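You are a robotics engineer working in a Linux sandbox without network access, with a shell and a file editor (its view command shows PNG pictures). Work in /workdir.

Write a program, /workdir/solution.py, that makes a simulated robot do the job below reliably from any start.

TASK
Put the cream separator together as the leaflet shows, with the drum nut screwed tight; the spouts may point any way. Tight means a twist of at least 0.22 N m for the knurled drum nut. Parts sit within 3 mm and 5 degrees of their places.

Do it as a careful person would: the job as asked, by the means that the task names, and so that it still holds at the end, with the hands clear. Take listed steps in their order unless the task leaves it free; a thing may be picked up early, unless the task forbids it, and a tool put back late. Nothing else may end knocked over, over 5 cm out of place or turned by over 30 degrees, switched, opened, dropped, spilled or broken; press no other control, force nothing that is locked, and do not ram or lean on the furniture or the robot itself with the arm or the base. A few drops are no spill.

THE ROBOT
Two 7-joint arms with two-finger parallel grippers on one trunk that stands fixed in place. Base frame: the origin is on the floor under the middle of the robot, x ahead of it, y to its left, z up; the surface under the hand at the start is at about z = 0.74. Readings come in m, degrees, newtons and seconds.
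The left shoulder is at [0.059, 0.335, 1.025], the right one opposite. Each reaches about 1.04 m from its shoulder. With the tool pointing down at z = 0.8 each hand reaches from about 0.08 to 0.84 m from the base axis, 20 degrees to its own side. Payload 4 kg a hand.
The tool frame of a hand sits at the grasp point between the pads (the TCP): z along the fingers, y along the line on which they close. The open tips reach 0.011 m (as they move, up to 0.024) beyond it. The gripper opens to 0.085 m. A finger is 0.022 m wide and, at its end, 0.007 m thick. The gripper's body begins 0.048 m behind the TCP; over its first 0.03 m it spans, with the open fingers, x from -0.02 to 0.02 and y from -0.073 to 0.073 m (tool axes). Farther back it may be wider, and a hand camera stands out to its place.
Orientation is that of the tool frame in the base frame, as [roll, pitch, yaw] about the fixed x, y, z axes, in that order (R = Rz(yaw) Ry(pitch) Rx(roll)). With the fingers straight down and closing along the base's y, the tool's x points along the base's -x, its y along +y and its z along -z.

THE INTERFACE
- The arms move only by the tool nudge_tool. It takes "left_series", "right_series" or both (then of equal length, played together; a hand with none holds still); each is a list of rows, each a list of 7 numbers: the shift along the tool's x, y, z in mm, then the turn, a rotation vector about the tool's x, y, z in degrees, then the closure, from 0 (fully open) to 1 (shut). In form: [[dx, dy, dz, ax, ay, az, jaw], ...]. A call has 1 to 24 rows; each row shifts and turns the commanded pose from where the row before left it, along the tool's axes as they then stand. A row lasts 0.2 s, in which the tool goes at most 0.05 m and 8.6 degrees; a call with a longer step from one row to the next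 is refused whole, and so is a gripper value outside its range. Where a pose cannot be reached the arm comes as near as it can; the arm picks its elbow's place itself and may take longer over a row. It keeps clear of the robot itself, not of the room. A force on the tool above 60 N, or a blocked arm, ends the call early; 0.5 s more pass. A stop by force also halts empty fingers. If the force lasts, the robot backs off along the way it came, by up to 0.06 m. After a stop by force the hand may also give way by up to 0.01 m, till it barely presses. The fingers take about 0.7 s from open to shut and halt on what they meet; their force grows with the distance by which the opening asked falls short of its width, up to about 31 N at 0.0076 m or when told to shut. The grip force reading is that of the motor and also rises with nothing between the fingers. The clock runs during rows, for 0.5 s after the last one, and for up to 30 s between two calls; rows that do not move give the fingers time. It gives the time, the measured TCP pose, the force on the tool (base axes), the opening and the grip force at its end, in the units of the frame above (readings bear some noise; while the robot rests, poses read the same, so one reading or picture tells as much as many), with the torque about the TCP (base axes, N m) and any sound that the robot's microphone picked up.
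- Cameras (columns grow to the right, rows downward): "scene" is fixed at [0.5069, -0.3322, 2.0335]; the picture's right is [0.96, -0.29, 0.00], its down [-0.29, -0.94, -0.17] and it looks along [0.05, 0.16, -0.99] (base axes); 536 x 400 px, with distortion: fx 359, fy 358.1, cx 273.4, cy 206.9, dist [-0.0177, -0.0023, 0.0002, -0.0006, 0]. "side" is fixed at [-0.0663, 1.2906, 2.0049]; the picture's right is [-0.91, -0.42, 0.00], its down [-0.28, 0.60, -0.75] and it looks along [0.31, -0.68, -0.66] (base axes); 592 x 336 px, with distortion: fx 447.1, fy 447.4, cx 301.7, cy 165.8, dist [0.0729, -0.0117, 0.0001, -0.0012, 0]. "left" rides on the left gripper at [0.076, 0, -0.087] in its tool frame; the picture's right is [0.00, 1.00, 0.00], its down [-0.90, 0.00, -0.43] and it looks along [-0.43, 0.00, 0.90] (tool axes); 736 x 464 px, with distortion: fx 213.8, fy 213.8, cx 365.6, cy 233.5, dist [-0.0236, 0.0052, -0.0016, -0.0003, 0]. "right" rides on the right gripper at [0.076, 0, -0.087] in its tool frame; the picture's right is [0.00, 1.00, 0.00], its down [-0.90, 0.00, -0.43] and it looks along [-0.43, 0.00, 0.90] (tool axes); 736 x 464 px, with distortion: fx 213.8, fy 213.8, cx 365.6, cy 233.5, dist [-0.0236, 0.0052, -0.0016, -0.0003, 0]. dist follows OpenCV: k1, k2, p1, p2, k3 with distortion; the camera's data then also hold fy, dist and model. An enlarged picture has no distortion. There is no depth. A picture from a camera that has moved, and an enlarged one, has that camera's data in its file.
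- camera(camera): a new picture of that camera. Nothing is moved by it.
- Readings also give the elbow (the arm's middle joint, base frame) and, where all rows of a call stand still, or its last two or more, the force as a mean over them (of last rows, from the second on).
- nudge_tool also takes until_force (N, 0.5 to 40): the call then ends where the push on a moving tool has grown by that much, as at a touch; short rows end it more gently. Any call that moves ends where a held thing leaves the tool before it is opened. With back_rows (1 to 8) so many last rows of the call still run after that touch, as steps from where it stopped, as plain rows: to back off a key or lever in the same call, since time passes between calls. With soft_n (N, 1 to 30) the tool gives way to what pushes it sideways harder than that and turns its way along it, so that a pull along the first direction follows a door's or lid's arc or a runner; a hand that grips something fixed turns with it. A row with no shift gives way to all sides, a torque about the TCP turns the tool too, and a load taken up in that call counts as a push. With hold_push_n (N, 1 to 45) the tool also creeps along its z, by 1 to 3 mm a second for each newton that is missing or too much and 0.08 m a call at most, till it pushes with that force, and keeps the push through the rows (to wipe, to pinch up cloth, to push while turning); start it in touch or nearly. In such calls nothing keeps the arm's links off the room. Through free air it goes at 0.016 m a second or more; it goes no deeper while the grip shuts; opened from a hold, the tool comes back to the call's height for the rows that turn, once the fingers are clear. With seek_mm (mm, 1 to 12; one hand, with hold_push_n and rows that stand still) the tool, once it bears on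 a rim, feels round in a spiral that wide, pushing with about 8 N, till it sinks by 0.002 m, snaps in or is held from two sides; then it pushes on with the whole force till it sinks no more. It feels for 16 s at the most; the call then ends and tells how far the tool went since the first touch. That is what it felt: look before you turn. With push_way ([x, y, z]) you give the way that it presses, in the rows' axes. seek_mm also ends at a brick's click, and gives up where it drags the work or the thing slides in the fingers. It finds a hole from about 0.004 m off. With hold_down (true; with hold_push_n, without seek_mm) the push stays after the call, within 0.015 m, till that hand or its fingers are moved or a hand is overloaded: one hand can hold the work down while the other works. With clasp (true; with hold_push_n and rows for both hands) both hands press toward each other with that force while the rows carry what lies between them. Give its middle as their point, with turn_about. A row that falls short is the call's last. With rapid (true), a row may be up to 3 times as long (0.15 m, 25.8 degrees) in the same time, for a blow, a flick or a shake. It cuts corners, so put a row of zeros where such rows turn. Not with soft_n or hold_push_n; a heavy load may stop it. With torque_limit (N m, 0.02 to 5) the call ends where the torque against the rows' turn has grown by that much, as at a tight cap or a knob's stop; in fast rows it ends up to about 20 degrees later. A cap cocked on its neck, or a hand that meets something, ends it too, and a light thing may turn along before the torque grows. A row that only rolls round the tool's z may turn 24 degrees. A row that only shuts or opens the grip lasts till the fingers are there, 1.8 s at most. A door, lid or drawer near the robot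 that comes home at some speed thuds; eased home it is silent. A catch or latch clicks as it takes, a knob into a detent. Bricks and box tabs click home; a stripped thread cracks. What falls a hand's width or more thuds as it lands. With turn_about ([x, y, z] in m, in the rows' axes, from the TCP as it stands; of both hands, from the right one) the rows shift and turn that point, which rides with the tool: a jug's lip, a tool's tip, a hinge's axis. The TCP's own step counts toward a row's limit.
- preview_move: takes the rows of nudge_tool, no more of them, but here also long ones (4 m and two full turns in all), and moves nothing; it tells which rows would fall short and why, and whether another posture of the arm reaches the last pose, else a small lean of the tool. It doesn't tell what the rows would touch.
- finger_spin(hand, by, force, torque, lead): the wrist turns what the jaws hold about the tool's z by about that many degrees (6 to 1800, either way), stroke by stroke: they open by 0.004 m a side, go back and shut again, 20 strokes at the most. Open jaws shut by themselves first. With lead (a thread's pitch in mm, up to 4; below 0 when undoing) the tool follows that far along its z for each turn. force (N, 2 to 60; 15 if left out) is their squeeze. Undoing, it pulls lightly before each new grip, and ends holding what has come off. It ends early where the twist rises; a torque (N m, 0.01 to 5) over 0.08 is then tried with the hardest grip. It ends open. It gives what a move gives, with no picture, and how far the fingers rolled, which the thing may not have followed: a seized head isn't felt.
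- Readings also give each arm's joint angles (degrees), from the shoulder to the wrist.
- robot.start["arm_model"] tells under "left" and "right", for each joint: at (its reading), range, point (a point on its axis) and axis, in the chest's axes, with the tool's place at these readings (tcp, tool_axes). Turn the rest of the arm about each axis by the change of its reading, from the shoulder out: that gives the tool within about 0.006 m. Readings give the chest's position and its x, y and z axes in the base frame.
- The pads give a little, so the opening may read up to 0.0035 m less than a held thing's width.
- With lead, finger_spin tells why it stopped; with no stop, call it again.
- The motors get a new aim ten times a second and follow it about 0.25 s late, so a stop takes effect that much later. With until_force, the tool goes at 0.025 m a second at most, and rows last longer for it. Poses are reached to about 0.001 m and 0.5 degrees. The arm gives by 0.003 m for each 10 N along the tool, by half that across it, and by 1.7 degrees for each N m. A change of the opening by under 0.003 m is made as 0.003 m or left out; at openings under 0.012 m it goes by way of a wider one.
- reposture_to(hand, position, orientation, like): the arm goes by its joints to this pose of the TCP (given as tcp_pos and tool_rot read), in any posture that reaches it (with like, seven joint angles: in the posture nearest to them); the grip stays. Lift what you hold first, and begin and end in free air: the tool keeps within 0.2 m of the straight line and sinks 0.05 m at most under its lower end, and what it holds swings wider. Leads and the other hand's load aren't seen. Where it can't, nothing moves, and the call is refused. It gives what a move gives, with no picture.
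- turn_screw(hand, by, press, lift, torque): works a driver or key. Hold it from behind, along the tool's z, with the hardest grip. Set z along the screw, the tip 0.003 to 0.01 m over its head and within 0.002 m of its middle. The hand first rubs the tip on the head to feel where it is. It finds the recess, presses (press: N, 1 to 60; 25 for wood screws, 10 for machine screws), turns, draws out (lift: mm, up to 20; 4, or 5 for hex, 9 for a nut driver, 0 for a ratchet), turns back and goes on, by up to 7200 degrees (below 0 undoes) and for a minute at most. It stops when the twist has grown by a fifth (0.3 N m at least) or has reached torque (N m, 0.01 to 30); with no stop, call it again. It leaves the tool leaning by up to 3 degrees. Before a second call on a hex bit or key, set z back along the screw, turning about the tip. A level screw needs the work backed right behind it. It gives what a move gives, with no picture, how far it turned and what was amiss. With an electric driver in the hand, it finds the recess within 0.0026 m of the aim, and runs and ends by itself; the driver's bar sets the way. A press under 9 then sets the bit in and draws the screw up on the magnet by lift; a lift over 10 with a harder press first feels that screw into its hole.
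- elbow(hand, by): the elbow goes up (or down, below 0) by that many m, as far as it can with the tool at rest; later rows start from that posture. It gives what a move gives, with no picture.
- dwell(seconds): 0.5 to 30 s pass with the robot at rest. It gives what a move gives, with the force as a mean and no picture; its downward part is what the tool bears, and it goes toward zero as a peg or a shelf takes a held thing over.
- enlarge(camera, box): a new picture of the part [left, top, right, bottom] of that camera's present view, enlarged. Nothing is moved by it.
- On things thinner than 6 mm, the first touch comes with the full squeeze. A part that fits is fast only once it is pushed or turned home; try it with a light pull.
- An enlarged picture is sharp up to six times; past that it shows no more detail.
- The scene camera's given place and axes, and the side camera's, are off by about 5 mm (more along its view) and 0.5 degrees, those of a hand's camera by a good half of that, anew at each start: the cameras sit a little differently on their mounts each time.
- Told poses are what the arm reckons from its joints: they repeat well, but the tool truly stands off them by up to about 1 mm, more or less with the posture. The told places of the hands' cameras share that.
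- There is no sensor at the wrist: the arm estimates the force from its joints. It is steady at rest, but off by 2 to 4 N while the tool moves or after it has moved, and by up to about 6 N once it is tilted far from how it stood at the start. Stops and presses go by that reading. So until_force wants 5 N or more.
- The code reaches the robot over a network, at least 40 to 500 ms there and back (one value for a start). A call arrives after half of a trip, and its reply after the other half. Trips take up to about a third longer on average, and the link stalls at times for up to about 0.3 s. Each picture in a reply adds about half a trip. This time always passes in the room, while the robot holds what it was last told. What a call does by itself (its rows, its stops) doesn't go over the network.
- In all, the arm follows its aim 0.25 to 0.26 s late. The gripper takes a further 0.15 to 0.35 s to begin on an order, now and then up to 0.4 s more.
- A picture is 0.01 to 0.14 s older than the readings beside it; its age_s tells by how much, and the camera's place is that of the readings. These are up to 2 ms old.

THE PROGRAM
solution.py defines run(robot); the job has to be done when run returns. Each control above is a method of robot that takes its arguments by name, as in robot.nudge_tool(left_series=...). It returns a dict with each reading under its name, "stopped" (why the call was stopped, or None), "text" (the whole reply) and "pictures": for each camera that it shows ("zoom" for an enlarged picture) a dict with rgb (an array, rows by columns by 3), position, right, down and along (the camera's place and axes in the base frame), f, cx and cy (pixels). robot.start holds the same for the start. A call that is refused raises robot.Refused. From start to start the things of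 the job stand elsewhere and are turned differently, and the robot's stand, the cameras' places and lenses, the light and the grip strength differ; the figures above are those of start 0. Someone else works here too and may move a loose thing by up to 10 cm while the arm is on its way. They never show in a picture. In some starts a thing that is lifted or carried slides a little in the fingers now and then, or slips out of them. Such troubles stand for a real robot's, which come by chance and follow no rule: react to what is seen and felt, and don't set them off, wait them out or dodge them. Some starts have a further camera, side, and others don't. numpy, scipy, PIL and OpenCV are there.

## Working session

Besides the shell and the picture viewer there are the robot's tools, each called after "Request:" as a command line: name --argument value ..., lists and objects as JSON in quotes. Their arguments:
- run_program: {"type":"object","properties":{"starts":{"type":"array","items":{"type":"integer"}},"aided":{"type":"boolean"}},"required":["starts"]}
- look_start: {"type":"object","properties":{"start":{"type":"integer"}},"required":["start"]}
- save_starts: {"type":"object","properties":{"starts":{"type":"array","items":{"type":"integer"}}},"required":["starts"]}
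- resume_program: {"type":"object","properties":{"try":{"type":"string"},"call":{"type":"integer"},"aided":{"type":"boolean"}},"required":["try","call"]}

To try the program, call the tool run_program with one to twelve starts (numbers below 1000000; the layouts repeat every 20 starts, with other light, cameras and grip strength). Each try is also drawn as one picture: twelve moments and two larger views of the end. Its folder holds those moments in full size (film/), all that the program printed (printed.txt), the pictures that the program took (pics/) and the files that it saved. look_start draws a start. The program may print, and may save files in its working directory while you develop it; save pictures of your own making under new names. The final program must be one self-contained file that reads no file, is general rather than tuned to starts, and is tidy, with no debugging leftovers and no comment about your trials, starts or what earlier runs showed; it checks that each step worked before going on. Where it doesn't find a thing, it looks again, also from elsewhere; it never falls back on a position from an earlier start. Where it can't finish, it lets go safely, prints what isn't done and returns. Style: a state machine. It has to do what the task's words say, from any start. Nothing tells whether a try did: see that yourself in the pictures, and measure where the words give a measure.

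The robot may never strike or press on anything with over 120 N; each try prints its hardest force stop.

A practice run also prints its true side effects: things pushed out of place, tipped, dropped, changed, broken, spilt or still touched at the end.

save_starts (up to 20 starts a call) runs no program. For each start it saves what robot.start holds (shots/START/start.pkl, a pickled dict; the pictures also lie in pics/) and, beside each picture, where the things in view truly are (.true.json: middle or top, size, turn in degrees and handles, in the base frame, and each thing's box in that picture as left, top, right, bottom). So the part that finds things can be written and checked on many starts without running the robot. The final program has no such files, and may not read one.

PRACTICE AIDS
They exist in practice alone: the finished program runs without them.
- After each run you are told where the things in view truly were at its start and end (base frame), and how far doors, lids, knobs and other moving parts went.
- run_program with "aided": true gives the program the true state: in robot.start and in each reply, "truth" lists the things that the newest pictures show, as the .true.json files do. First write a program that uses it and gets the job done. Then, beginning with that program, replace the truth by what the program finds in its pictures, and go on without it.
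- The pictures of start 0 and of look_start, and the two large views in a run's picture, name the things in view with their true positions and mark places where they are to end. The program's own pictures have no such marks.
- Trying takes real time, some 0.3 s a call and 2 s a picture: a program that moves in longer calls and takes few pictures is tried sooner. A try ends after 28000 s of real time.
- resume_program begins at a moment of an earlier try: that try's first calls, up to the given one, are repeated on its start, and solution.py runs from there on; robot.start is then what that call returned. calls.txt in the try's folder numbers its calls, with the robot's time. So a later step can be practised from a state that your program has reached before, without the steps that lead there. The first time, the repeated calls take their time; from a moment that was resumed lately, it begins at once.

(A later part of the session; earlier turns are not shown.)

```bash
cd /workdir; cat src/40_plan.py
```

```text
# ---------------------------------------------------------------- planning

class Terrain:
    """The heights of what stands on the table, the walls behind and beside it, and the other hand."""
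    CELL = 2 * MM
    CORNER = np.array([-0.1, -1.1])

    def __init__(self, things, walls, hand=None):
        self.heights, self.grown = np.full((750, 1000), TABLE, np.float32), {}
        for thing in things:
            cloud = thing.to_base(thing.shape.cloud)
            np.maximum.at(self.heights, self.cells(cloud), np.float32(cloud[:, 2]))
        self.walls, self.hand = walls, None if hand is None else KDTree(hand)

    def cells(self, points):
        cells = np.int32((points[..., :2] - self.CORNER) / self.CELL)
        return np.clip(cells[..., 0], 0, 749), np.clip(cells[..., 1], 0, 999)

    def lack(self, points, beside, below):
        """By how much each set of points must rise to keep these margins, given in mm."""
        if beside not in self.grown:
            size = 2 * round(beside * MM / self.CELL) + 1
            form = cv2.MORPH_ELLIPSE if size < 20 else cv2.MORPH_RECT
            self.grown[beside] = cv2.dilate(self.heights, cv2.getStructuringElement(form, (size, size)))
        return (self.grown[beside][self.cells(points)] + below * MM - points[..., 2]).max(axis=-1)

    def buries(self, thing):
        """The share of a thing that is inside or under others."""
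        return (self.lack(thing.to_base(thing.shape.probe)[:, None], 0, -3) > 0).mean()

    def barred(self, points):
        """Which sets of points reach into a wall or close to the other hand."""
        barred = ((points[..., 0] > self.walls[0]) | (points[..., 1] < self.walls[1])).any(axis=-1)
        if self.hand is not None:
            gaps = self.hand.query(points[..., ::5, :], distance_upper_bound=0.025)[0]
            barred |= np.isfinite(gaps).any(axis=-1)
        return barred


def posed(points, places, axes):
    return places[..., None, :] + points @ np.swapaxes(axes, -1, -2)


def burden(arm, terrain, places, axes, openings, headroom, drop=0.0):
    """How awkward tool poses are (infinitely so if impossible), and by how much they must rise.

    The pads are at the first opening and the rest at the second. The arm has to reach
    `headroom` higher as well, and a pose may rise by `drop` to come clear.
    """
    ease = np.minimum(arm.ease(places, axes), arm.ease(places + headroom * UP, axes))
    cost, rise, near = np.full(len(places), np.inf), np.zeros(len(places)), ease > 0
    if near.any():
        pads = posed(hand_points(openings[0])[0], places[near], axes[near])
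        body = posed(hand_points(openings[1])[1], places[near], axes[near])
        forearm = terrain.lack(arm.forearm(places[near], axes[near]), 45, 60)
        lack = np.max([terrain.lack(pads, 2, 1), terrain.lack(body, 4, 3), forearm], axis=0).clip(0)
        tight = 0.4 * (terrain.lack(pads, 8, 1) > lack + MM) + 0.8 * (terrain.lack(body, 14, 9) > lack)
        roll = arm.posture(places[near], axes[near])[3]
        value = tight + 40 * lack + 3 * (1 - np.minimum(ease[near], 1)) ** 2 + (roll / 130) ** 2
        cost[near] = np.where((lack > drop + 0.3 * MM) | terrain.barred(body), np.inf, value)
        rise[near] = lack
    return cost, rise


class Grip:
    """How a shape is taken. All arguments are in mm.

    The pads close to `width` on the point at `height`, which is on the axis or else on the wall
    at radius `rim`. They reach up to `depth` past that point but stay above `floor`, and open
    by `gap` to come and go. The part may be let go up to `drop` over its seat. From `entry`
    over its seat on, it has to be lined up exactly. A soft part is pressed in by `squeeze` only.
    On the seat the hand must be free to turn by `sweep` degrees to both sides.
    """

    def __init__(self, width, height, depth, gap, floor=None, entry=0, rim=0, drop=0, squeeze=99, sweep=0):
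        self.width, self.height, self.depth, self.entry, self.rim, self.drop = (
            np.array([width, height, depth, entry, rim, drop]) * MM)
        self.floor = None if floor is None else floor * MM
        self.opening = min((width + gap) * MM, FULL_OPENING)
        self.closed, self.sweep = max(width - squeeze, 0) * MM, sweep
        self.loose = min(self.opening, self.width + 10 * MM)

    def fits(self, reading):
        """Whether an opening reads as it does on the part; the pads give a little."""
        return max(self.width - 4.5 * MM, self.width / 2) < reading < self.width + 2.5 * MM

    def loads(self, shape):
        """The ways to hold a shape: its pose in the tool frame, and the tool's lean from its axis.

        A grip without a floor may be made from any side on which the open hand is clear.
        """
        leans = range(-165, 181, 15) if self.floor is None else (0, 10, 20, 30, 40, 50, 58, -10, -20)
        for lean, side in product(leans, (-1, 1) if self.rim else (0,)):
            axes, angle, depth = attitude(0, lean), np.radians(abs(lean)), self.depth
            if self.floor is not None:
                depth = min(depth, (self.height - self.floor - 0.011 * np.sin(angle)) / np.cos(angle))
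            place = self.height * UP + side * self.rim * axes[:, 1] + (depth - tip_reach(self.width)) * axes[:, 2]
            load = Thing(shape, np.zeros(3)).seen_from(place, axes)
            if depth >= 2.5 * MM and (self.floor is not None or not hand_touches(
                    load.to_base(shape.cloud), self.opening, 0.4 * MM)):
                yield load, lean

    def let_go(self, arm):
        arm.load = None
        arm.grip(self.opening)


class HoleGrip(Grip):
    """The shut finger tips go into a hole in a part's top, and hold the part by opening."""

    def __init__(self, height, depth, drop):
        super().__init__(9, height, depth, gap=-9, drop=drop, squeeze=0)

    def loads(self, shape):
        place = (self.height - self.depth + tip_reach(0.0)) * UP
        yield Thing(shape, np.zeros(3)).seen_from(place, attitude(0, 0)), 0

    def let_go(self, arm):
        """The part may cling to the shut tips; opening and shutting them works it off."""
        for opening in (0.0, 0.02, 0.0, 0.03, 0.0, 0.04):
            arm.grip(opening)
        super().let_go(arm)


GRIPS = {
    DRUM_BASE: Grip(16, height=62, depth=16, gap=24, floor=40, entry=9, sweep=45),
    DISTRIBUTOR: Grip(23, height=38, depth=15, gap=20, floor=20, entry=83),
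    DISC: Grip(57, height=0.5, depth=6, gap=16, floor=-11, entry=42, drop=30),
    PARTING_CONE: Grip(33.5, height=23, depth=7, gap=18, floor=14, entry=26, squeeze=5),
    HOOD: Grip(75, height=33, depth=8, gap=10, floor=18, entry=18),
    NUT: Grip(33.5, height=12, depth=10, gap=18, floor=3, entry=14, sweep=45),
    SKIM_SPOUT: Grip(4.5, height=29, depth=8, gap=8.5, floor=19, entry=7, rim=62.5),
    CREAM_SPOUT: Grip(4.5, height=28, depth=12, gap=9.5, floor=13, entry=7, rim=62),
    CHAMBER: Grip(4.5, height=61, depth=14, gap=14, floor=42, entry=7, rim=62),
    FLOAT: Grip(52, height=14, depth=8, gap=16, floor=4, entry=6, drop=4),
    BOWL: Grip(4.5, height=89, depth=16, gap=20, floor=66, entry=7, rim=98),
    TAP: Grip(42, height=112.4, depth=0, gap=18, entry=18),
}
STEM_GRIPS = [Grip(8.4, height, depth=0, gap=14) for height in (36, 46, 56, 68, 80, 88)]
# Further grips, for parts that have fallen.
RESCUE_GRIPS = {
    DRUM_BASE: [Grip(16, height=33, depth=10, gap=12), Grip(16, height=55, depth=8, gap=12),
                Grip(16, height=76, depth=8, gap=24)],
    DISTRIBUTOR: [Grip(23, height=28, depth=8, gap=12), Grip(23, height=50, depth=7, gap=20)],
    DISC: [Grip(57, height=0.5, depth=6, gap=16), HoleGrip(height=16, depth=5, drop=30)],
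    PARTING_CONE: [Grip(57, height=0.5, depth=6, gap=16, squeeze=5), Grip(33.5, height=23, depth=6, gap=18, squeeze=5)],
    HOOD: [Grip(75, height=14, depth=8, gap=10)],
    NUT: [Grip(33.5, height=8, depth=4, gap=18), Grip(33.5, height=8, depth=4, gap=9)],
    SKIM_SPOUT: [Grip(4.5, height=1.5, depth=3, gap=10, rim=56.5), Grip(4.5, height=29, depth=6, gap=8, rim=62.5)],
    CREAM_SPOUT: [Grip(4.5, height=1.5, depth=3, gap=10, rim=56.5)],
    CHAMBER: [Grip(9.5, height=12, depth=6, gap=14, rim=59.3)],
    FLOAT: [Grip(52, height=10, depth=5, gap=16)],
    BOWL: [],
}
HEADINGS = np.arange(-180.0, 180.0, 5.0)
RETREAT = 0.09  # How far a hand keeps back before and after a handover.
HANDOVER = 6.0  # About what a handover costs.


class Move:
    """A way to handle a part; `load` is the part's pose in the tool frame.

    It ends on the part's seat with the tool's axes as `put`, or with the part at `spot`. That is
    in the air if the other hand takes the part over there for the move `onward`. With neither
    of the two, the end is chosen once the part is in the hand.
    """

    def __init__(self, cost, arm, grip, load, put=None, spot=None, onward=None):
        self.cost, self.arm, self.grip, self.load = cost, arm, grip, load
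        self.put, self.spot, self.onward = put, spot, onward


def cheapest(moves):
    """The possible ones of some moves, the least awkward first."""
    return sorted((move for move in moves if np.isfinite(move.cost)), key=lambda move: move.cost)


def holding(thing, load):
    """The tool's pose at which a load is where a thing is."""
    axes = thing.axes @ load.axes.T
    return thing.place - axes @ load.place, axes


def seat_burden(arm, load, axes, goal, terrain, top):
    grip = GRIPS[load.shape]
    return burden(arm, terrain, goal - axes @ load.place, axes, (grip.width + 4 * MM, grip.loose),
                  top + 0.015 - goal[2], grip.drop)[0]


def take_burden(arm, part, grip, load, lean, terrain):
    """The tool's places and axes all round a part for a way of holding it, and their burdens."""
    axes = part.axes @ attitude(HEADINGS, lean)
    places, cost = part.place - axes @ load.place, np.full(len(axes), np.inf)
    level_jaws = (abs(axes[:, 2, 1]) < 0.22) & (axes[:, 2, 2] < -0.4)
    cost[level_jaws] = burden(arm, terrain, places[level_jaws], axes[level_jaws], (grip.opening,) * 2, 0.08)[0]
    return places, axes, cost + 4 * abs(axes[:, 2, 1])


def seating_moves(arm, part, goal, terrains, top):
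    """For each way of holding a part, the best move that brings it straight to its seat."""
    grip = GRIPS[part.shape]
    for load, lean in grip.loads(part.shape):
        places, axes, take = take_burden(arm, part, grip, load, lean, terrains[0])
        if np.isinf(take).all():
            continue
        ends, span = attitude(HEADINGS, lean), grip.sweep // 5
        put = seat_burden(arm, load, ends, goal, terrains[1], top)
        put = np.max([np.roll(put, k) for k in range(-span, span + 1)], axis=0)
        total = take[:, None] + put + abs(wrap(tool_heading(axes)[:, None] - HEADINGS)) / 400
        first, second = np.unravel_index(total.argmin(), total.shape)
        yield Move(total[first, second] + abs(lean) / 50 + 0.3 * (lean < 0), arm, grip,
                   part.seen_from(places[first], axes[first]), ends[second])


def all_loads(shape):
    return [(grip, load, lean) for grip in (GRIPS[shape], *RESCUE_GRIPS[shape]) for load, lean in grip.loads(shape)]


def pick_ups(arm, part, terrain):
    """For each way of holding a part, however it lies, the best move that comes down to pick it up."""
    for grip, load, lean in all_loads(part.shape):
        places, axes, costs = take_burden(arm, part, grip, load, lean, terrain)
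        place, axes, cost = places[costs.argmin()], axes[costs.argmin()], costs.min()
        load, inside = part.seen_from(place, axes), isinstance(grip, HoleGrip)
        way = load.to_base(part.shape.probe) - np.arange(0.004, 0.06, 0.008)[:, None, None] * axes[2]
        if np.isfinite(cost) and (inside or not hand_touches(way, grip.opening, 0.4 * MM)):
            yield Move(cost + 3 * (1 + axes[2, 2]) + inside, arm, grip, load)


def free_places(shape, terrain):
    """Places on the table with room for an upright shape."""
    middles = np.mgrid[0.38:0.72:0.03, -0.5:0.38:0.03].reshape(2, -1).T
    places = np.c_[middles, np.full(len(middles), TABLE)]
    points = shape.probe[np.hypot(*shape.probe[:, :2].T) < shape.radius + MM]
    return places[terrain.lack(places[:, None] + points, 25, 0) < 2 * MM]


class Stands:
    """Upright poses in which a part can be left, each with the cost of going on from there."""

    def __init__(self, spots, terrain):
        poses = [(cost, Thing(spot.shape, spot.place, turn(heading * UP)))
                 for cost, spot in spots for heading in HEADINGS[::3]]
        poses = [(cost, thing) for cost, thing in poses if thing.shape not in NOZZLES
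                 or terrain.lack(thing.to_base(thing.shape.probe), 12, 0) < 2 * MM]
        self.costs, self.things, self.terrain = [c for c, _ in poses], [t for _, t in poses], terrain

    def move(self, arm, grip, load):
        """The best move that leaves a load standing."""
        if not self.things:
            return Move(np.inf, arm, grip, load)
        axes = np.array([thing.axes for thing in self.things]) @ load.axes.T
        places = np.array([thing.place for thing in self.things]) - axes @ load.place
        cost = self.costs + 2 * (1 + axes[:, 2, 2]) + burden(
            arm, self.terrain, places, axes, (grip.width + 4 * MM, grip.opening), 0.06, grip.drop)[0]
        return Move(cost.min(), arm, grip, load, spot=self.things[cost.argmin()])


def passes_by(grip, load, other_grip, other_load):
    """Whether an open hand comes to its load along its fingers, clear of that and of the other hand."""
    place, axes = holding(load, other_load)
    other = place + np.vstack(hand_points(other_grip.width)) @ axes.T
    backs = np.array([0, 0.01, 0.02, 0.035, 0.05, 0.07])[:, None, None] * UP
    return not (hand_touches(other + backs, grip.opening, 3 * MM)
                or hand_touches(load.to_base(load.shape.probe) + backs, grip.opening, 0.4 * MM))


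def handovers(giver, taker, grip, load, stands):
    """Moves that pass a load in the air to the other hand, which can then leave it standing."""
    random, terrain = np.random.default_rng(0), stands.terrain
    axes = Rotation.from_quat(random.normal(size=(6000, 4))).as_matrix()
    places = random.uniform([0.38, -0.2, 0.88], [0.66, 0.2, 1.15], (6000, 3))

    def ease(arm, places, axes):
        return np.min([arm.ease(places, axes), arm.ease(places - RETREAT * axes[..., 2], axes),
                       0.6 - 3 * arm.outward * axes[:, 1, 2], np.ones(len(axes))], axis=0)

    def clear(points, places, axes):
        return terrain.lack(posed(points[::7], places, axes), 20, 40) < 0

    easy = ease(giver, places, axes) > 0.5
    easy[easy] = clear(giver.body(load), places[easy], axes[easy])
    places, axes = places[easy], axes[easy]
    cost = 3 * (1 - ease(giver, places, axes)) + 3 * (places[:, 2] - TABLE)
    for other_grip, other_load, _ in all_loads(load.shape):
        onward = stands.move(taker, other_grip, other_load)
        if np.isinf(onward.cost) or isinstance(other_grip, HoleGrip):
            continue
        for azimuth in range(0, 360, 15):
            turned = Thing(load.shape, other_load.place, other_load.axes @ turn(azimuth * UP))
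            shift, rotation = holding(load, turned)
            if rotation[2, 2] > 0.3 or not (passes_by(other_grip, turned, grip, load)
                                            and passes_by(grip, load, other_grip, turned)):
                continue
            ends, end_axes = places + axes @ shift, axes @ rotation
            room = ease(taker, ends, end_axes)
            usable = room > 0.3
            usable[usable] = clear(taker.body(None), ends[usable], end_axes[usable])
            total = np.where(usable, cost + 3 * (1 - room), np.inf) + onward.cost + rotation[2, 2]
            for best in np.argsort(total)[:2]:
                yield Move(total[best], giver, grip, load, spot=load.carried(places[best], axes[best]),
                           onward=Move(onward.cost, taker, other_grip, turned))


def tap_load(grip, heading, lean):
    """The lying tap in a tool that has it between the pads; heading 0 is toward the tip."""
    tap, axes, slant = lying_tap((0, 0), 0), attitude(heading, lean), np.sin(np.radians(lean))
    tips = tap.to_base(grip.height * UP) + 0.0105 * slant * level(heading)
    tips[2] = TABLE + 2 * MM + 0.011 * abs(slant)
    return tap.seen_from(tips - tip_reach(grip.width) * axes[:, 2], axes)


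def tap_moves(arms, tap, goal, terrains):
    """Moves that stand the tap in its socket, or else first lay it down where that can be done.

    The first terrain is the present one, the second the one in which the bowl is on.
    """
    middles = np.mgrid[0.42:0.74:0.04, -0.48:0.4:0.04].reshape(2, -1).T
    spots = [lying_tap(middle, heading) for middle in middles for heading in range(-120, 121, 15)]
    lack = terrains[0].lack(np.array([spot.to_base(TAP.probe) for spot in spots]), 30, 0)
    taps = [tap] + [spot for spot, rise in zip(spots, lack) if rise < 2 * MM]
    places, turns = np.array([t.place for t in taps]), np.array([t.axes for t in taps])

    def costs(arm, terrain, grip, load, which=slice(None)):
        axes = turns[which] @ load.axes.T
        return burden(arm, terrain, places[which] - axes @ load.place, axes, (grip.opening,) * 2, 0.06)[0]

    onward, grip = np.full(len(taps), np.inf), GRIPS[TAP]
    for arm, lean in product(arms, (45, 50, 55)):
        load, axes = tap_load(grip, 0, lean), attitude(HEADINGS, lean - 93)
        put = seat_burden(arm, load, axes, goal, terrains[1], goal[2] + 0.11)
        total = costs(arm, terrains[1], grip, load) + put.min()
        onward = np.minimum(onward, total)
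        yield Move(total[0], arm, grip, load, axes[put.argmin()])
    onward += np.linalg.norm(places - tap.place, axis=1)
    good = 1 + np.argsort(onward[1:])[:300]
    for arm, grip, heading, lean in product(arms, STEM_GRIPS, (0, 180), range(-24, 49, 12)):
        load = tap_load(grip, heading, lean)
        take = costs(arm, terrains[0], grip, load, [0])[0]
        if len(good) and np.isfinite(take):
            total = take + costs(arm, terrains[0], grip, load, good) + onward[good] + abs(lean) / 50
            yield Move(total.min() + 1.5, arm, grip, load, spot=taps[good[total.argmin()]])


def arch(arm, terrain, points, start, end, bulge):
    """Tool poses from over one pose to over another, as low as keeps the hand's points clear.

    The wrist's angles change evenly on the way, so that it meets none of their limits.
    `bulge` takes the wrist aside (x, y) and bends it (twist, bend) in the middle of the way.
    """
    def need(places, turns):
        return places[:, 2] + np.maximum(terrain.lack(posed(points, places, turns), 14, 14),
                                         terrain.lack(arm.forearm(places, turns), 45, 65))

    ends, end_axes = np.array([start[0], end[0]]), np.array([start[1], end[1]])
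    wrists, *angles = arm.posture(ends, end_axes)
    length = max(np.linalg.norm(wrists[1] - wrists[0]), np.linalg.norm(ends[1] - ends[0]))
    count = int((length + 2 * np.linalg.norm(bulge[:2])) / 0.04
                + (abs(np.diff(angles)).max() + 2 * np.linalg.norm(bulge[2:])) / 12) + 2
    hump = np.sin(np.linspace(0, np.pi, count))[:, None]
    wrists = np.linspace(*wrists, count) + hump * [*bulge[:2], 0]
    out = (wrists - arm.shoulder) * [1, 1, 0]
    radii = np.linalg.norm(out, axis=1, keepdims=True)
    wrists += unit(out) * np.maximum(min(radii[0, 0], radii[-1, 0], 0.3) - radii, 0)
    for _ in range(3):
        angles = np.transpose(arm.posture(wrists[[0, -1]] + WRIST_TO_TCP * end_axes[..., 2], end_axes)[1:])
        places, turns = arm.poses(wrists, np.linspace(*angles, count) + hump * [*bulge[2:], 0])
        needs, between = need(places, turns), (places[1:] + places[:-1]) / 2
        steps = np.max([needs[:-1], needs[1:], need(between, turns[1:]), need(between, turns[:-1])], axis=0)
        needs = np.max([np.r_[steps, 0], np.r_[0, steps], places[:, 2]], axis=0)
        needs = np.minimum(np.maximum.accumulate(needs), np.maximum.accumulate(needs[::-1])[::-1])
        wrists[:, 2] += needs - places[:, 2]
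        places[:, 2] = needs
    return places, turns


def route(arm, terrain, start, end, load):
    """Waypoints of an arch that the arm can follow with a load, or None if there is none."""
    points = arm.body(load)
    ends = min(arm.ease(*start), arm.ease(*end))
    random, best = np.random.default_rng(0), (-np.inf, np.zeros(4), None)
    for number in range(90):
        bulge = random.normal(size=4) * [0.1, 0.14, 25, 20] * min(number, 1)
        bulge = bulge if number < 45 else best[1] + bulge / 3
        places, turns = arch(arm, terrain, points, start, end, bulge)
        ease = arm.ease(places, turns).min() - terrain.barred(posed(points, places[1:-1], turns[1:-1])).any()
        best = max(best, (ease, bulge, list(zip(places, turns))), key=lambda option: option[0])
        if ease > min(0.3, ends - 0.1):
            break
    return best[2] if best[0] > min(-0.05, ends - 0.1) else None
```

```bash
cd /workdir; cat dev/hooks.py; cat dev/x_dropB.py; cat dev/s.sh; cat dev/v.sh; cat dev/t11.py
```

```text
# ======== development hooks ========
import pickle, time, traceback, base64
np.set_printoptions(precision=2, suppress=True, linewidth=200)
_F = open("out.txt", "w"); _J = {}; _LOG = []; _N = [0]
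def note(*a):
    j = _J.get("job")
    print("%6.1f #%d" % (j.readings["t"] if j else 0, _J.get("calls", 0)), *a, file=_F); _F.flush()
_print = print
class _Spy:
    def __init__(s, r): s.r = r; s.start = r.start; s.Refused = r.Refused
    def __getattr__(s, n):
        f = getattr(s.r, n)
        def g(**k):
            try: out = f(**k)
            except s.r.Refused as e:
                note("   REFUSED", n, e); raise
            _J["calls"] = _J.get("calls", 0) + 1
            if n not in ("enlarge", "camera", "dwell"):
                h = k.get("hand") or ("left" if "left_series" in k else "right")
                rows = k.get(h + "_series", [])
                snd = [l for l in out["text"].split("\n") if "sound" in l.lower() or "heard" in l.lower()]
                print("%6.1f #%d     . %s %s n=%d %s p=%s f=%s tq=%s w=%.1f j=%s %s %s" % (out["t"], _J["calls"], n, h[0], len(rows), {a: b for a, b in k.items() if "series" not in a and a not in ("hand", "position", "orientation")} or "",
                      np.array(out[h + "_tcp_pos"]) * 1000, np.array(out[h + "_wrist_force"]), np.array(out[h + "_torque"]), out[h + "_grip_width"] * 1000,
                      np.round(out[h + "_joint angles"]).astype(int), out["stopped"] or "", snd or ""), file=_F)
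                if n in ("finger_spin",): print(out["text"][-500:], file=_F)
            return out
        return g
def _pack(t): return (t.shape.name, t.place.copy(), t.axes.copy())
_SH = {s.name: s for s in [*ORDER, STAND, PEG, LEAFLET]}
_SH["rack"] = PEG
def _unpack(p): return Thing(_SH[p[0]], p[1], p[2])
_look = Arm.look
def _look2(self, points=None):
    v = _look(self, points); _N[0] += 1; v.number = _J["calls"]; _J["view"] = v; v.drawn = None
    _LOG.append(dict(call=v.number, side=self.side, told=(v.told_place, v.told_axes, v.focal, v.centre), mount=self.mount.copy(), tool=(self.place, self.axes, self.width), seen=[]))
    v.log = _LOG[-1]
    return v
Arm.look = _look2
_init = Sighting.__init__
def _init2(self, view, things, others, doubt, pivot=None, frame=np.eye(3)):
    _init(self, view, things, others, doubt, pivot, frame)
    if _J.get("state") in ("SURVEY", "SEARCH") or "fingers" in [t.shape.name for t in things] or _J.get("quiet"): return
    view.log["seen"].append(dict(state=_J.get("state"), before=[_pack(t) for t in things], after=[_pack(t) for t in self.things], others=[_pack(t) for t in others if t.shape.name in _SH], support=self.support, doubt=doubt, pivot=pivot, frame=frame))
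    note("   see", things[-1].shape.name, len(things), "sup %.2f n %d" % (self.support, self.count), self.total * [1e3, 1e3, 1e3, 1, 1, 1])
Sighting.__init__ = _init2
def _snap(j):
    return dict(stack=[_pack(t) for t in j.stack], loose=[_pack(t) for t in j.loose], fixed=[_pack(t) for t in j.fixed], walls=j.walls, calls=_J.get("calls", 0),
                arms=[(a.mount, a.wood, a.opening, a.load and _pack(a.load)) for a in j.arms], part=j.part and _pack(j.part), part_index=j.loose.index(j.part) if j.part in j.loose else None,
                move=j.move and (j.arms.index(j.move.arm), _pack(j.move.load), j.move.put, j.move.spot and _pack(j.move.spot), j.move.grip.__dict__, j.move.onward and (_pack(j.move.onward.load), j.move.onward.grip.__dict__)), lost=(j.lost_at, j.stack_lost, j.setbacks),
                start={k: j.robot.start[k] for k in ("arm_model", "chest position")}, lens=[{k: a.lens[k] for k in ("f", "cx", "cy")} for a in j.arms])
_SNAPS = []
def _wrap(name):
    f = getattr(Job, name.lower())
    def g(self):
        _J["state"] = name; _SNAPS.append((name, _snap(self)))
        extra = ""
        if name == "TAKE":
            m = self.move; m.take = holding(self.part, m.load)[1]
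            extra = "%s at %s tilt %.0f %s cost %.2f lean %.0f take %.0f w%.0f h%.0f " % (self.part.shape.name, self.part.place * 1000, self.part.tilt, m.arm.side, m.cost, np.degrees(np.arcsin(m.take[2, 0])), wrap(tool_heading(m.take)), m.grip.width * 1e3, m.grip.height * 1e3) + ("put %.0f" % wrap(tool_heading(m.put)) if m.put is not None else "RESCUE") + (" spot %s" % (m.spot.place * 1000) if m.spot else "")
        if name in ("LAY", "HAND_OVER"):
            m = self.move; extra = "%s cost %.1f spot %s tool z %s" % (m.arm.side, m.cost, m.spot.place * 1000, holding(m.spot, m.load)[1][:, 2])
        note("==", name, len(self.stack), extra)
        if name == "RECOVER":
            note("TROUBLE", self.setbacks, self.trouble); _J.setdefault("troubles", []).append("#%d %s" % (_J["calls"], self.trouble.replace("arm did not get where it was sent: stopped in", "")[:70]))
        if STOP and STOP(self, name): return State.END
        t = time.process_time(); out = f(self)
        if name in ("SURVEY", "SEARCH"):
            note("missing", [s.name for s in self.missing()], "cpu %.1f" % (time.process_time() - t))
            note("; ".join("%s %s%s" % (t.shape.name, np.round(t.place * 1000).astype(int), " t%.0f" % t.tilt if t.tilt > 0.1 else "") for t in (self.things() if name == "SURVEY" else self.loose[-1:]) if t.shape is not PEG))
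        elif time.process_time() - t > 4: note("cpu %.0f" % (time.process_time() - t))
        return out
    setattr(Job, name.lower(), g)
STOP = None; RESUME = None
#EXTRA
for _s in State:
    if _s is not State.END: _wrap(_s.name)
def run(robot):
    state = State.SURVEY
    if RESUME:
        name, d = pickle.loads(base64.b64decode(RESUME)); state = State[name]; _J["calls"] = d["calls"]
        start = dict(robot.start); start.update(d["start"])
        if "left_tcp_pos" not in start: start.update(robot.dwell(seconds=0.5)); _J["calls"] += 1
        start["pictures"] = {h: dict(l, rgb=np.zeros((464, 736, 3), np.uint8)) for h, l in zip(HANDS, d["lens"])}
        spy = _Spy(robot); spy.start = start; j = Job(spy)
        j.stack, j.loose, j.fixed = ([_unpack(p) for p in d[k]] for k in ("stack", "loose", "fixed")); j.walls = d["walls"]
        for a, (m, w, o, l) in zip(j.arms, d["arms"]): a.mount, a.wood, a.opening, a.load = m, w, o, l and _unpack(l)
        j.part = j.loose[d["part_index"]] if d["part_index"] is not None else d["part"] and _unpack(d["part"])
        if d["move"] and len(d["move"]) > 4:
            m = d["move"]; g = Grip(1, 1, 1, 1); g.__dict__.update(m[4])
            j.move = Move(0, j.arms[m[0]], g if m[2] is None else GRIPS[_SH[m[1][0]]], _unpack(m[1]), m[2], m[3] and _unpack(m[3]))
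            if len(m) > 5 and m[5]:
                g = Grip(1, 1, 1, 1); g.__dict__.update(m[5][1]); j.move.onward = Move(0, j.arms[1 - m[0]], g, _unpack(m[5][0]))
        if "lost" in d: j.lost_at, j.stack_lost, j.setbacks = d["lost"]
        elif name == "SEARCH": j.lost_at = np.array([*j.move.arm.place[:2], TABLE])
        pegs = [t for t in j.fixed if t.shape is PEG]; j.fixed = [t for t in j.fixed if t not in pegs] + drying_board(pegs)
    else:
        j = Job(_Spy(robot))
    _J["job"] = j
    try: j.run(state)
    except Exception: note(traceback.format_exc()); _print("CRASH")
    pickle.dump(dict(views=_LOG, snaps=_SNAPS), open("log.pkl", "wb"))
    _print("stack", len(j.stack), _J.get("troubles", ""))
DROPS = lambda r: [int(k) for k in r.choice([14, 15, 16, 17, 18, 19], 3, replace=False)]
_fr = Job.follow_route; _DONE = set()
def _fr2(self, arm, place, axes, step=0.045):
    rnd = _J.setdefault("rnd", np.random.default_rng(int(abs(self.stack[0].place[0]) * 1e7) % 100000 if self.stack else 0)) if self.stack else None
    k = len(self.stack)
    if rnd is not None and "drops" not in _J: _J["drops"] = DROPS(rnd); note("DROPS", _J["drops"])
    if _J.get("state") == "CARRY" and arm.load and k in _J["drops"] and k not in _DONE:
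        _DONE.add(k)
        poses, last = [], (arm.place, arm.axes)
        for w in route(arm, self.terrain(), last, (place, axes), arm.load):
            poses += line(last, w, step); last = w
        rows = arm.rows(poses); n = max(int(rnd.uniform(0.2, 0.8) * len(rows)), 1)
        jaw = float(np.clip(1 - (arm.width + 0.012) / FULL_OPENING, 0, 1))
        rows = rows[:n] + [r[:6] + [jaw] for r in rows[n:n + 3]]
        cut = max(len(rows) - 24, 0)
        if cut: arm.play(rows[:cut])
        arm.play(rows[cut:]); arm.play([arm.row()])
        note("DROP", arm.load.shape.name, "%d/%d" % (n, len(poses)), arm.held.place * 1000)
        raise Trouble("dropped " + arm.load.shape.name)
    return _fr(self, arm, place, axes, step)
Job.follow_route = _fr2
#!/bin/bash
# s.sh RUN [from to]: story of troubles
awk -v a="${2:-0}" -v b="${3:-99999}" '{n=$2; sub("#","",n); if (n+0>=a && n+0<=b) print}' /workdir/runs/$1/out.txt | grep -E "DROP |TROUBLE|RESCUE|== HAND|== LAY|Error|^ *[0-9.]+ #[0-9]+ [a-z ]+ \[[^;]*$" | grep -vE "see |dropped|missing| \. " | sed 's/^ *[0-9.]* //; s/  */ /g; s/\[ /[/g; s/\.[0-9][0-9]*\([] ]\)/\1/g; s/tool z.*//' | cut -c1-110
#!/bin/bash
# v.sh RUN [from [to]] : compact log
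awk -v a="${2:-0}" -v b="${3:-99999}" '{n=$2; sub("#","",n); if ($2 !~ /^#/ || (n+0>=a && n+0<=b)) print}' /workdir/runs/$1/out.txt | sed "s/nudge_tool //; s/stopped in row \([0-9]*\) (.*hand): the force on the tool changed.*/TOUCH\1/; s/{'until_force': \([0-9]*\).0}/U\1/; s/  */ /g; s/\[ /[/g; s/ \]/]/g; s/ tq=\[[^]]*\]//" | cut -c1-260
"""offline plan of all the steps from the first CHOOSE snapshot of runs"""
exec(open('/workdir/dev/show.py').read())
def note(*a): pass
class R: Refused=KeyError
def job(d):
    r=R(); r.start=dict(d['start']); r.start['pictures']={h:None for h in HANDS}
    j=Job(r)
    for a in j.arms:
        p,ax=j.rest_pose(a); j.readings[a.side+'_tcp_pos']=p; j.readings[a.side+'_tool_rot']=Rotation.from_matrix(ax).as_euler('xyz',degrees=True); j.readings[a.side+'_grip_width']=0.085
    j.stack,j.loose,j.fixed=([unpack(p) for p in d[k]] for k in('stack','loose','fixed')); j.walls=d['walls']
    pegs=[t for t in j.fixed if t.shape is PEG]; j.fixed=[t for t in j.fixed if t not in pegs]+drying_board(pegs); return j
def desc(j):
    m=j.move; take=holding(j.part,m.load)[1]
    return '%s:%s%.1f L%d %d>%d%s'%(j.part.shape.name.split()[-1][:4],m.arm.side[0],m.cost,round(np.degrees(np.arcsin(take[2,0]))),wrap(tool_heading(take)),wrap(tool_heading(m.put)),' lay(%d,%d)'%tuple(m.spot.middle[:2]*1000) if m.spot else '')
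if __file__.endswith('t11.py'):
  for run in sys.argv[1:]:
    d=[s for n,s in LOG[run]['snaps'] if n=='CHOOSE'][0]; j=job(d); out=[]
    tap=[t for t in j.loose if t.shape is TAP]
    while len(j.stack)<len(STEPS):
        shape=ORDER[len(j.stack)]; t=time.time()
        try: st=j.choose()
        except Trouble as e: st=None
        if st is State.TAKE:
            if shape is TAP or j.move.cost>2.6 : out.append(desc(j))
            j.loose.remove(j.part)
            if j.move.spot: j.loose.append(j.move.spot); continue
            ax=j.move.put@j.move.load.axes
        else:
            out.append(('MISSING ' if st else 'INFEASIBLE ')+shape.name); ax=np.eye(3)
            if not st: j.loose.remove([t for t in j.loose if t.shape is shape][0])
        j.stack.append(Thing(shape,j.seat(),swing(ax[:,2],UP)@ax))
    print(run[5:],'motor',np.round(j.stack[0].place[:2]*1000),'tap',[(np.round(t.middle[:2]*1000),round(heading_of(-t.axes[:,2]))) for t in tap],' | '.join(out),'%.1fs'%(time.time()-t))
```

```bash
cd /workdir; cat src/10_geom.py src/20_arm.py
```

```text
"""Puts the cream separator together as its leaflet shows.

The hand cameras find every part by fitting its known circular edges. Each part is taken
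with the hand, heading and lean that reach both it and the separator, is measured again in
the fingers, is lowered by touch, and is checked on its seat before the next one follows.
Lengths are in metres unless a table says millimetres; angles are in degrees.
"""
from contextlib import suppress
from copy import copy
from enum import Enum, auto
from functools import lru_cache
from itertools import islice, product

import cv2
import numpy as np
from scipy.spatial import KDTree
from scipy.spatial.transform import Rotation

MM = 0.001
TABLE = 0.74
UP = np.array([0.0, 0.0, 1.0])
HANDS = ("left", "right")


class Trouble(Exception):
    """A step did not work; the message says how."""


# ---------------------------------------------------------------- rotations

def turn(vector):
    """Rotation matrix of a rotation vector given in degrees."""
    return Rotation.from_rotvec(np.radians(vector)).as_matrix()


def turn_vector(matrix):
    return np.degrees(Rotation.from_matrix(matrix).as_rotvec())


def unit(v):
    return v / np.maximum(np.linalg.norm(v, axis=-1, keepdims=True), 1e-12)


def level(heading):
    """Horizontal unit vector(s) that point to a heading."""
    a = np.radians(heading)
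    return np.stack([np.cos(a), np.sin(a), np.zeros_like(a)], axis=-1)


def heading_of(v):
    return np.degrees(np.arctan2(v[..., 1], v[..., 0]))


def wrap(angle):
    return (angle + 180.0) % 360.0 - 180.0


def attitude(heading, lean):
    """Tool axes with the camera side to `heading` and the fingers leaning that way."""
    heading, lean = np.broadcast_arrays(np.asarray(heading, float), np.radians(lean))
    out, lean = level(heading), lean[..., None]
    x = out * np.cos(lean) + UP * np.sin(lean)
    z = out * np.sin(lean) - UP * np.cos(lean)
    return np.stack([x, np.cross(z, x), z], axis=-1)


def tool_heading(axes):
    return heading_of(axes[..., 1]) + 90.0


def swing(start, end):
    """The shortest rotation that takes one unit vector to another."""
    axis = np.cross(start, end)
    return turn(unit(axis) * np.degrees(np.arctan2(np.linalg.norm(axis), start @ end)))


def signed_angle(a, b, axis):
    return np.degrees(np.arctan2((np.cross(a, b) * axis).sum(-1), (a * b).sum(-1)))


# ---------------------------------------------------------------- the arms

UPPER_ARM, FOREARM, WRIST_TO_TCP = 0.4208, 0.3143, 0.3095
FULL_OPENING = 0.085
CAMERA_PLACE = np.array([0.0763, 0.0, -0.0867])
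CAMERA_AXES = np.array([[0.0, 1.0, 0.0], [-0.9026, 0.0, -0.4305], [-0.4305, 0.0, 0.9026]])


def tip_reach(opening):
    """How far the finger tips reach beyond the TCP."""
    return np.sqrt(0.057 ** 2 - (opening / 2 - 0.006) ** 2) - 0.033


def hand_boxes(opening):
    """Boxes, in the tool frame, round the pads, the gripper's front, and all that is behind it."""
    half, tip = opening / 2 / MM, tip_reach(opening) / MM

    def both_sides(*boxes):
        return [((x0, min(s * y0, s * y1), z0), (x1, max(s * y0, s * y1), z1))
                for (x0, y0, z0), (x1, y1, z1) in boxes for s in (1, -1)]

    pads = both_sides(((-11, half, tip - 7), (11, half + 7, tip)),
                      ((-11, half, tip - 38), (11, half + 13, tip - 7)))
    front = both_sides(((-14, half + 2, tip - 48), (14, half + 22, tip - 38)),
                       ((-19, half, tip - 68), (19, half + 32, tip - 48)))
    front.append(((-20, -40, -70), (20, 40, -48)))
    back = [((-20, -70, -95), (20, 70, -62)), ((-38, -38, -150), (38, 38, -84)),
            ((-55, -20, -120), (-38, 20, -84)), ((38, -13, -120), (98, 13, -83)),
            ((38, -45, -165), (78, 45, -136))]
    return [np.array(boxes) * MM for boxes in (pads, front, back)]


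def hand_touches(points, opening, margin):
    """Whether any of some points, given in the tool frame, comes within a margin of the hand."""
    points = np.reshape(points, (-1, 3))
    return any(((points > low - margin) & (points < high + margin)).all(axis=1).any()
               for low, high in np.vstack(hand_boxes(opening)))


@lru_cache(maxsize=64)
def hand_points(opening):
    """Points on the pads, and points on the rest of the hand and the wrist."""
    pads, front, back = hand_boxes(opening)
    wrist = [ring(0.04 if z > -0.26 else 0.055, z, 12)[0] for z in np.arange(-0.36, -0.15, 0.02)]
    return (np.vstack([box_points(*box, 0.007) for box in pads]),
            np.vstack([box_points(*box, 0.015) for box in (*front, *back)] + wrist))


def line(start, end, step=0.045, angle=8.0):
    """Evenly spaced poses from start (left out) to end."""
    (p0, a0), (p1, a1) = start, end
    rotation = turn_vector(a0.T @ a1)
    count = int(np.ceil(max(np.linalg.norm(p1 - p0) / step, np.linalg.norm(rotation) / angle, 1e-6)))
    share = np.arange(1, count + 1)[:, None] / count
    return list(zip(p0 + share * (p1 - p0), a0 @ turn(share * rotation)))


class Arm:
    """One arm: its readings, what it can reach, and its moves."""

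    def __init__(self, robot, readings, side):
        self.robot, self.readings, self.side = robot, readings, side
        self.outward = 1.0 if side == "left" else -1.0
        model = robot.start["arm_model"][side]
        self.shoulder = np.add(model["point"][1], robot.start["chest position"])
        self.opening, self.load = FULL_OPENING, None
        self.mount, self.offset, self.wood = np.zeros(6), np.zeros(3), None
        self.lens = robot.start["pictures"][side]

    def read(self, name):
        return np.array(self.readings[f"{self.side}_{name}"], float)

    @property
    def place(self):
        return self.read("tcp_pos") + self.offset

    @property
    def axes(self):
        return Rotation.from_euler("xyz", self.read("tool_rot"), degrees=True).as_matrix()

    @property
    def width(self):
        return float(self.read("grip_width"))

    @property
    def held(self):
        """The load, as a thing in the base frame."""
        return self.load.carried(self.place, self.axes)

    @property
    def flipped(self):
        """Whether the shoulder has gone over backward, where it soon meets a limit."""
        _, pitch, roll = self.read("joint angles")[:3]
        return pitch < 0 and abs(roll) > 50

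    def body(self, load):
        """Points on the hand and on a load in it, in the tool frame."""
        loads = [load.to_base(load.shape.probe)] if load else []
        return np.vstack([*hand_points(self.opening), *hand_points(self.width), *loads])

    def limbs(self, wrist):
        """The elbow's axis and the forearm's direction for places of the wrist, with the elbow up."""
        reach = np.linalg.norm(wrist - self.shoulder, axis=-1, keepdims=True)
        out = (wrist - self.shoulder) / reach
        hinge = unit(np.cross(UP, out))
        run = (UPPER_ARM ** 2 - FOREARM ** 2 + reach ** 2) / (2 * reach)
        rise = np.sqrt(np.maximum(UPPER_ARM ** 2 - run ** 2, 0.0))
        return hinge, unit((reach - run) * out - rise * np.cross(out, hinge))

    def posture(self, place, axes):
        """The wrist's place and its three angles at poses of the tool."""
        along = axes[..., 2]
        wrist = place - WRIST_TO_TCP * along
        hinge, forearm = self.limbs(wrist)
        pivot = unit(np.cross(forearm, along))
        bend = np.degrees(np.arccos(np.clip((forearm * along).sum(-1), -1, 1)))
        return wrist, signed_angle(hinge, pivot, forearm), bend, signed_angle(-pivot, axes[..., 1], along)

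    def poses(self, wrists, angles):
        """The tool's poses at places and angles of the wrist."""
        def turned(vectors, about, by):
            return (turn(about * by[:, None]) @ vectors[..., None])[..., 0]

        hinge, forearm = self.limbs(wrists)
        pivot = turned(hinge, forearm, angles[:, 0])
        along = turned(forearm, pivot, angles[:, 1])
        across = turned(-pivot, along, angles[:, 2])
        return wrists + WRIST_TO_TCP * along, np.stack([np.cross(across, along), across, along], axis=-1)

    def forearm(self, place, axes):
        """Points on the middle line of the forearm."""
        wrist = place - WRIST_TO_TCP * axes[..., 2]
        return wrist[..., None, :] - np.linspace(0, FOREARM, 8)[:, None] * self.limbs(wrist)[1][..., None, :]

    def ease(self, place, axes):
        """Room that poses leave to the arm's limits: below 0 none, from 1 on plenty."""
        wrist, twist, bend, roll = self.posture(place, axes)
        reach = np.linalg.norm(wrist - self.shoulder, axis=-1)
        return np.min([(0.728 - reach) / 0.035, (reach - 0.27) / 0.06, (113 - bend) / 12,
                       (bend - 14) / 20, (125 - abs(twist)) / 40, (160 - abs(roll)) / 50,
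                       (wrist[..., 0] - 0.17) / 0.08], axis=0)

    def row(self, shift=(0, 0, 0), rotation=(0, 0, 0)):
        closure = np.clip(1 - self.opening / FULL_OPENING, 0, 1)
        return [float(v) for v in (*np.divide(shift, MM), *rotation, closure)]

    def rows(self, poses):
        p0, a0, rows = self.place, self.axes, []
        for p1, a1 in poses:
            rows.append(self.row(a0.T @ (p1 - p0), turn_vector(a0.T @ a1)))
            p0, a0 = p1, a1
        return rows

    def call(self, control, **arguments):
        reply = getattr(self.robot, control)(**arguments)
        self.readings.update(reply)
        return reply

    def play(self, rows, **options):
        """Runs rows; returns why they were stopped, or None."""
        for first in range(0, len(rows), 24):
            series = {f"{self.side}_series": rows[first:first + 24]}
            stopped = self.call("nudge_tool", **series, **options)["stopped"]
            if stopped:
                return stopped
        return None

    def move(self, *waypoints, step=0.045, **options):
        """Goes through (place, axes) waypoints; returns why it was stopped, or None."""
        poses, last = [], (self.place, self.axes)
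        for waypoint in waypoints:
            poses += line(last, waypoint, step)
            last = waypoint
        return self.play(self.rows(poses), **options)

    def grip(self, opening):
        self.opening = opening
        self.play([self.row()])

    def is_at(self, place, axes, distance, angle):
        return (np.linalg.norm(place - self.place) < distance
                and np.linalg.norm(turn_vector(self.axes.T @ axes)) < angle)

    def repose(self, place, axes):
        """Goes to a pose by the joints, in the posture with the elbow up."""
        wrist, twist, bend, roll = self.posture(place, axes)
        span = wrist - self.shoulder
        reach = np.linalg.norm(span)
        raised = np.arccos(np.clip((UPPER_ARM ** 2 + reach ** 2 - FOREARM ** 2) / (2 * UPPER_ARM * reach), -1, 1))
        flexed = np.arccos(np.clip((reach ** 2 - UPPER_ARM ** 2 - FOREARM ** 2) / (2 * UPPER_ARM * FOREARM), -1, 1))
        like = [-self.outward * heading_of(span), np.degrees(np.arccos(span[2] / reach) - raised), 0.0,
                np.degrees(flexed), self.outward * twist, bend, self.outward * roll]
        self.call("reposture_to", hand=self.side, position=place.tolist(), like=[float(a) for a in like],
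                  orientation=Rotation.from_matrix(axes).as_euler("xyz", degrees=True).tolist())

    def look(self, points=None):
        """An enlarged view that takes in some points, or else all that lies ahead of the fingers."""
        size = np.array(self.lens["rgb"].shape[1::-1])
        if points is None:
            box = [0.213 * size[0], 0, 0.787 * size[0], 0.574 * size[1]]
        else:
            seen = ((points - self.place) @ self.axes - CAMERA_PLACE) @ CAMERA_AXES.T
            pixels = self.lens["f"] * seen[:, :2] / np.maximum(seen[:, 2:], 0.02)
            pixels = np.clip(pixels + [self.lens["cx"], self.lens["cy"]], 0, size)
            low, high = pixels.min(axis=0), pixels.max(axis=0)
            finest = max(0.26 * MM * self.lens["f"] / np.median(seen[:, 2]), 1 / 4.5)
            half = size / 2 * min(max(*(high - low + 24) / size, finest), 1.0)
            middle = np.clip((low + high) / 2, half, size - half)
            box = [*(middle - half), *(middle + half)]
        picture = self.robot.enlarge(camera=self.side, box=[int(round(v)) for v in box])["pictures"]["zoom"]
        # The picture's own pose is newer than the readings, and the one that sightings refer to.
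        axes = np.array([picture[name] for name in ("right", "down", "along")]).T @ CAMERA_AXES
        self.readings[f"{self.side}_tool_rot"] = Rotation.from_matrix(axes).as_euler("xyz", degrees=True)
        self.offset += picture["position"] - self.axes @ CAMERA_PLACE - self.place
        pads, front, _ = hand_boxes(self.width)
        return View(picture, self, [self.place + box_points(low - MM, high + MM, 1.0) @ self.axes.T
                                    for low, high in (*pads, *front)])

    def swivel(self):
        """How far the elbow has swung from its highest place."""
        out = unit(self.place - WRIST_TO_TCP * self.axes[:, 2] - self.shoulder)
        elbow = self.read("elbow") - self.shoulder
        top, elbow = UP - out * out[2], elbow - out * (out @ elbow)
        return float(signed_angle(top, elbow, out))
```

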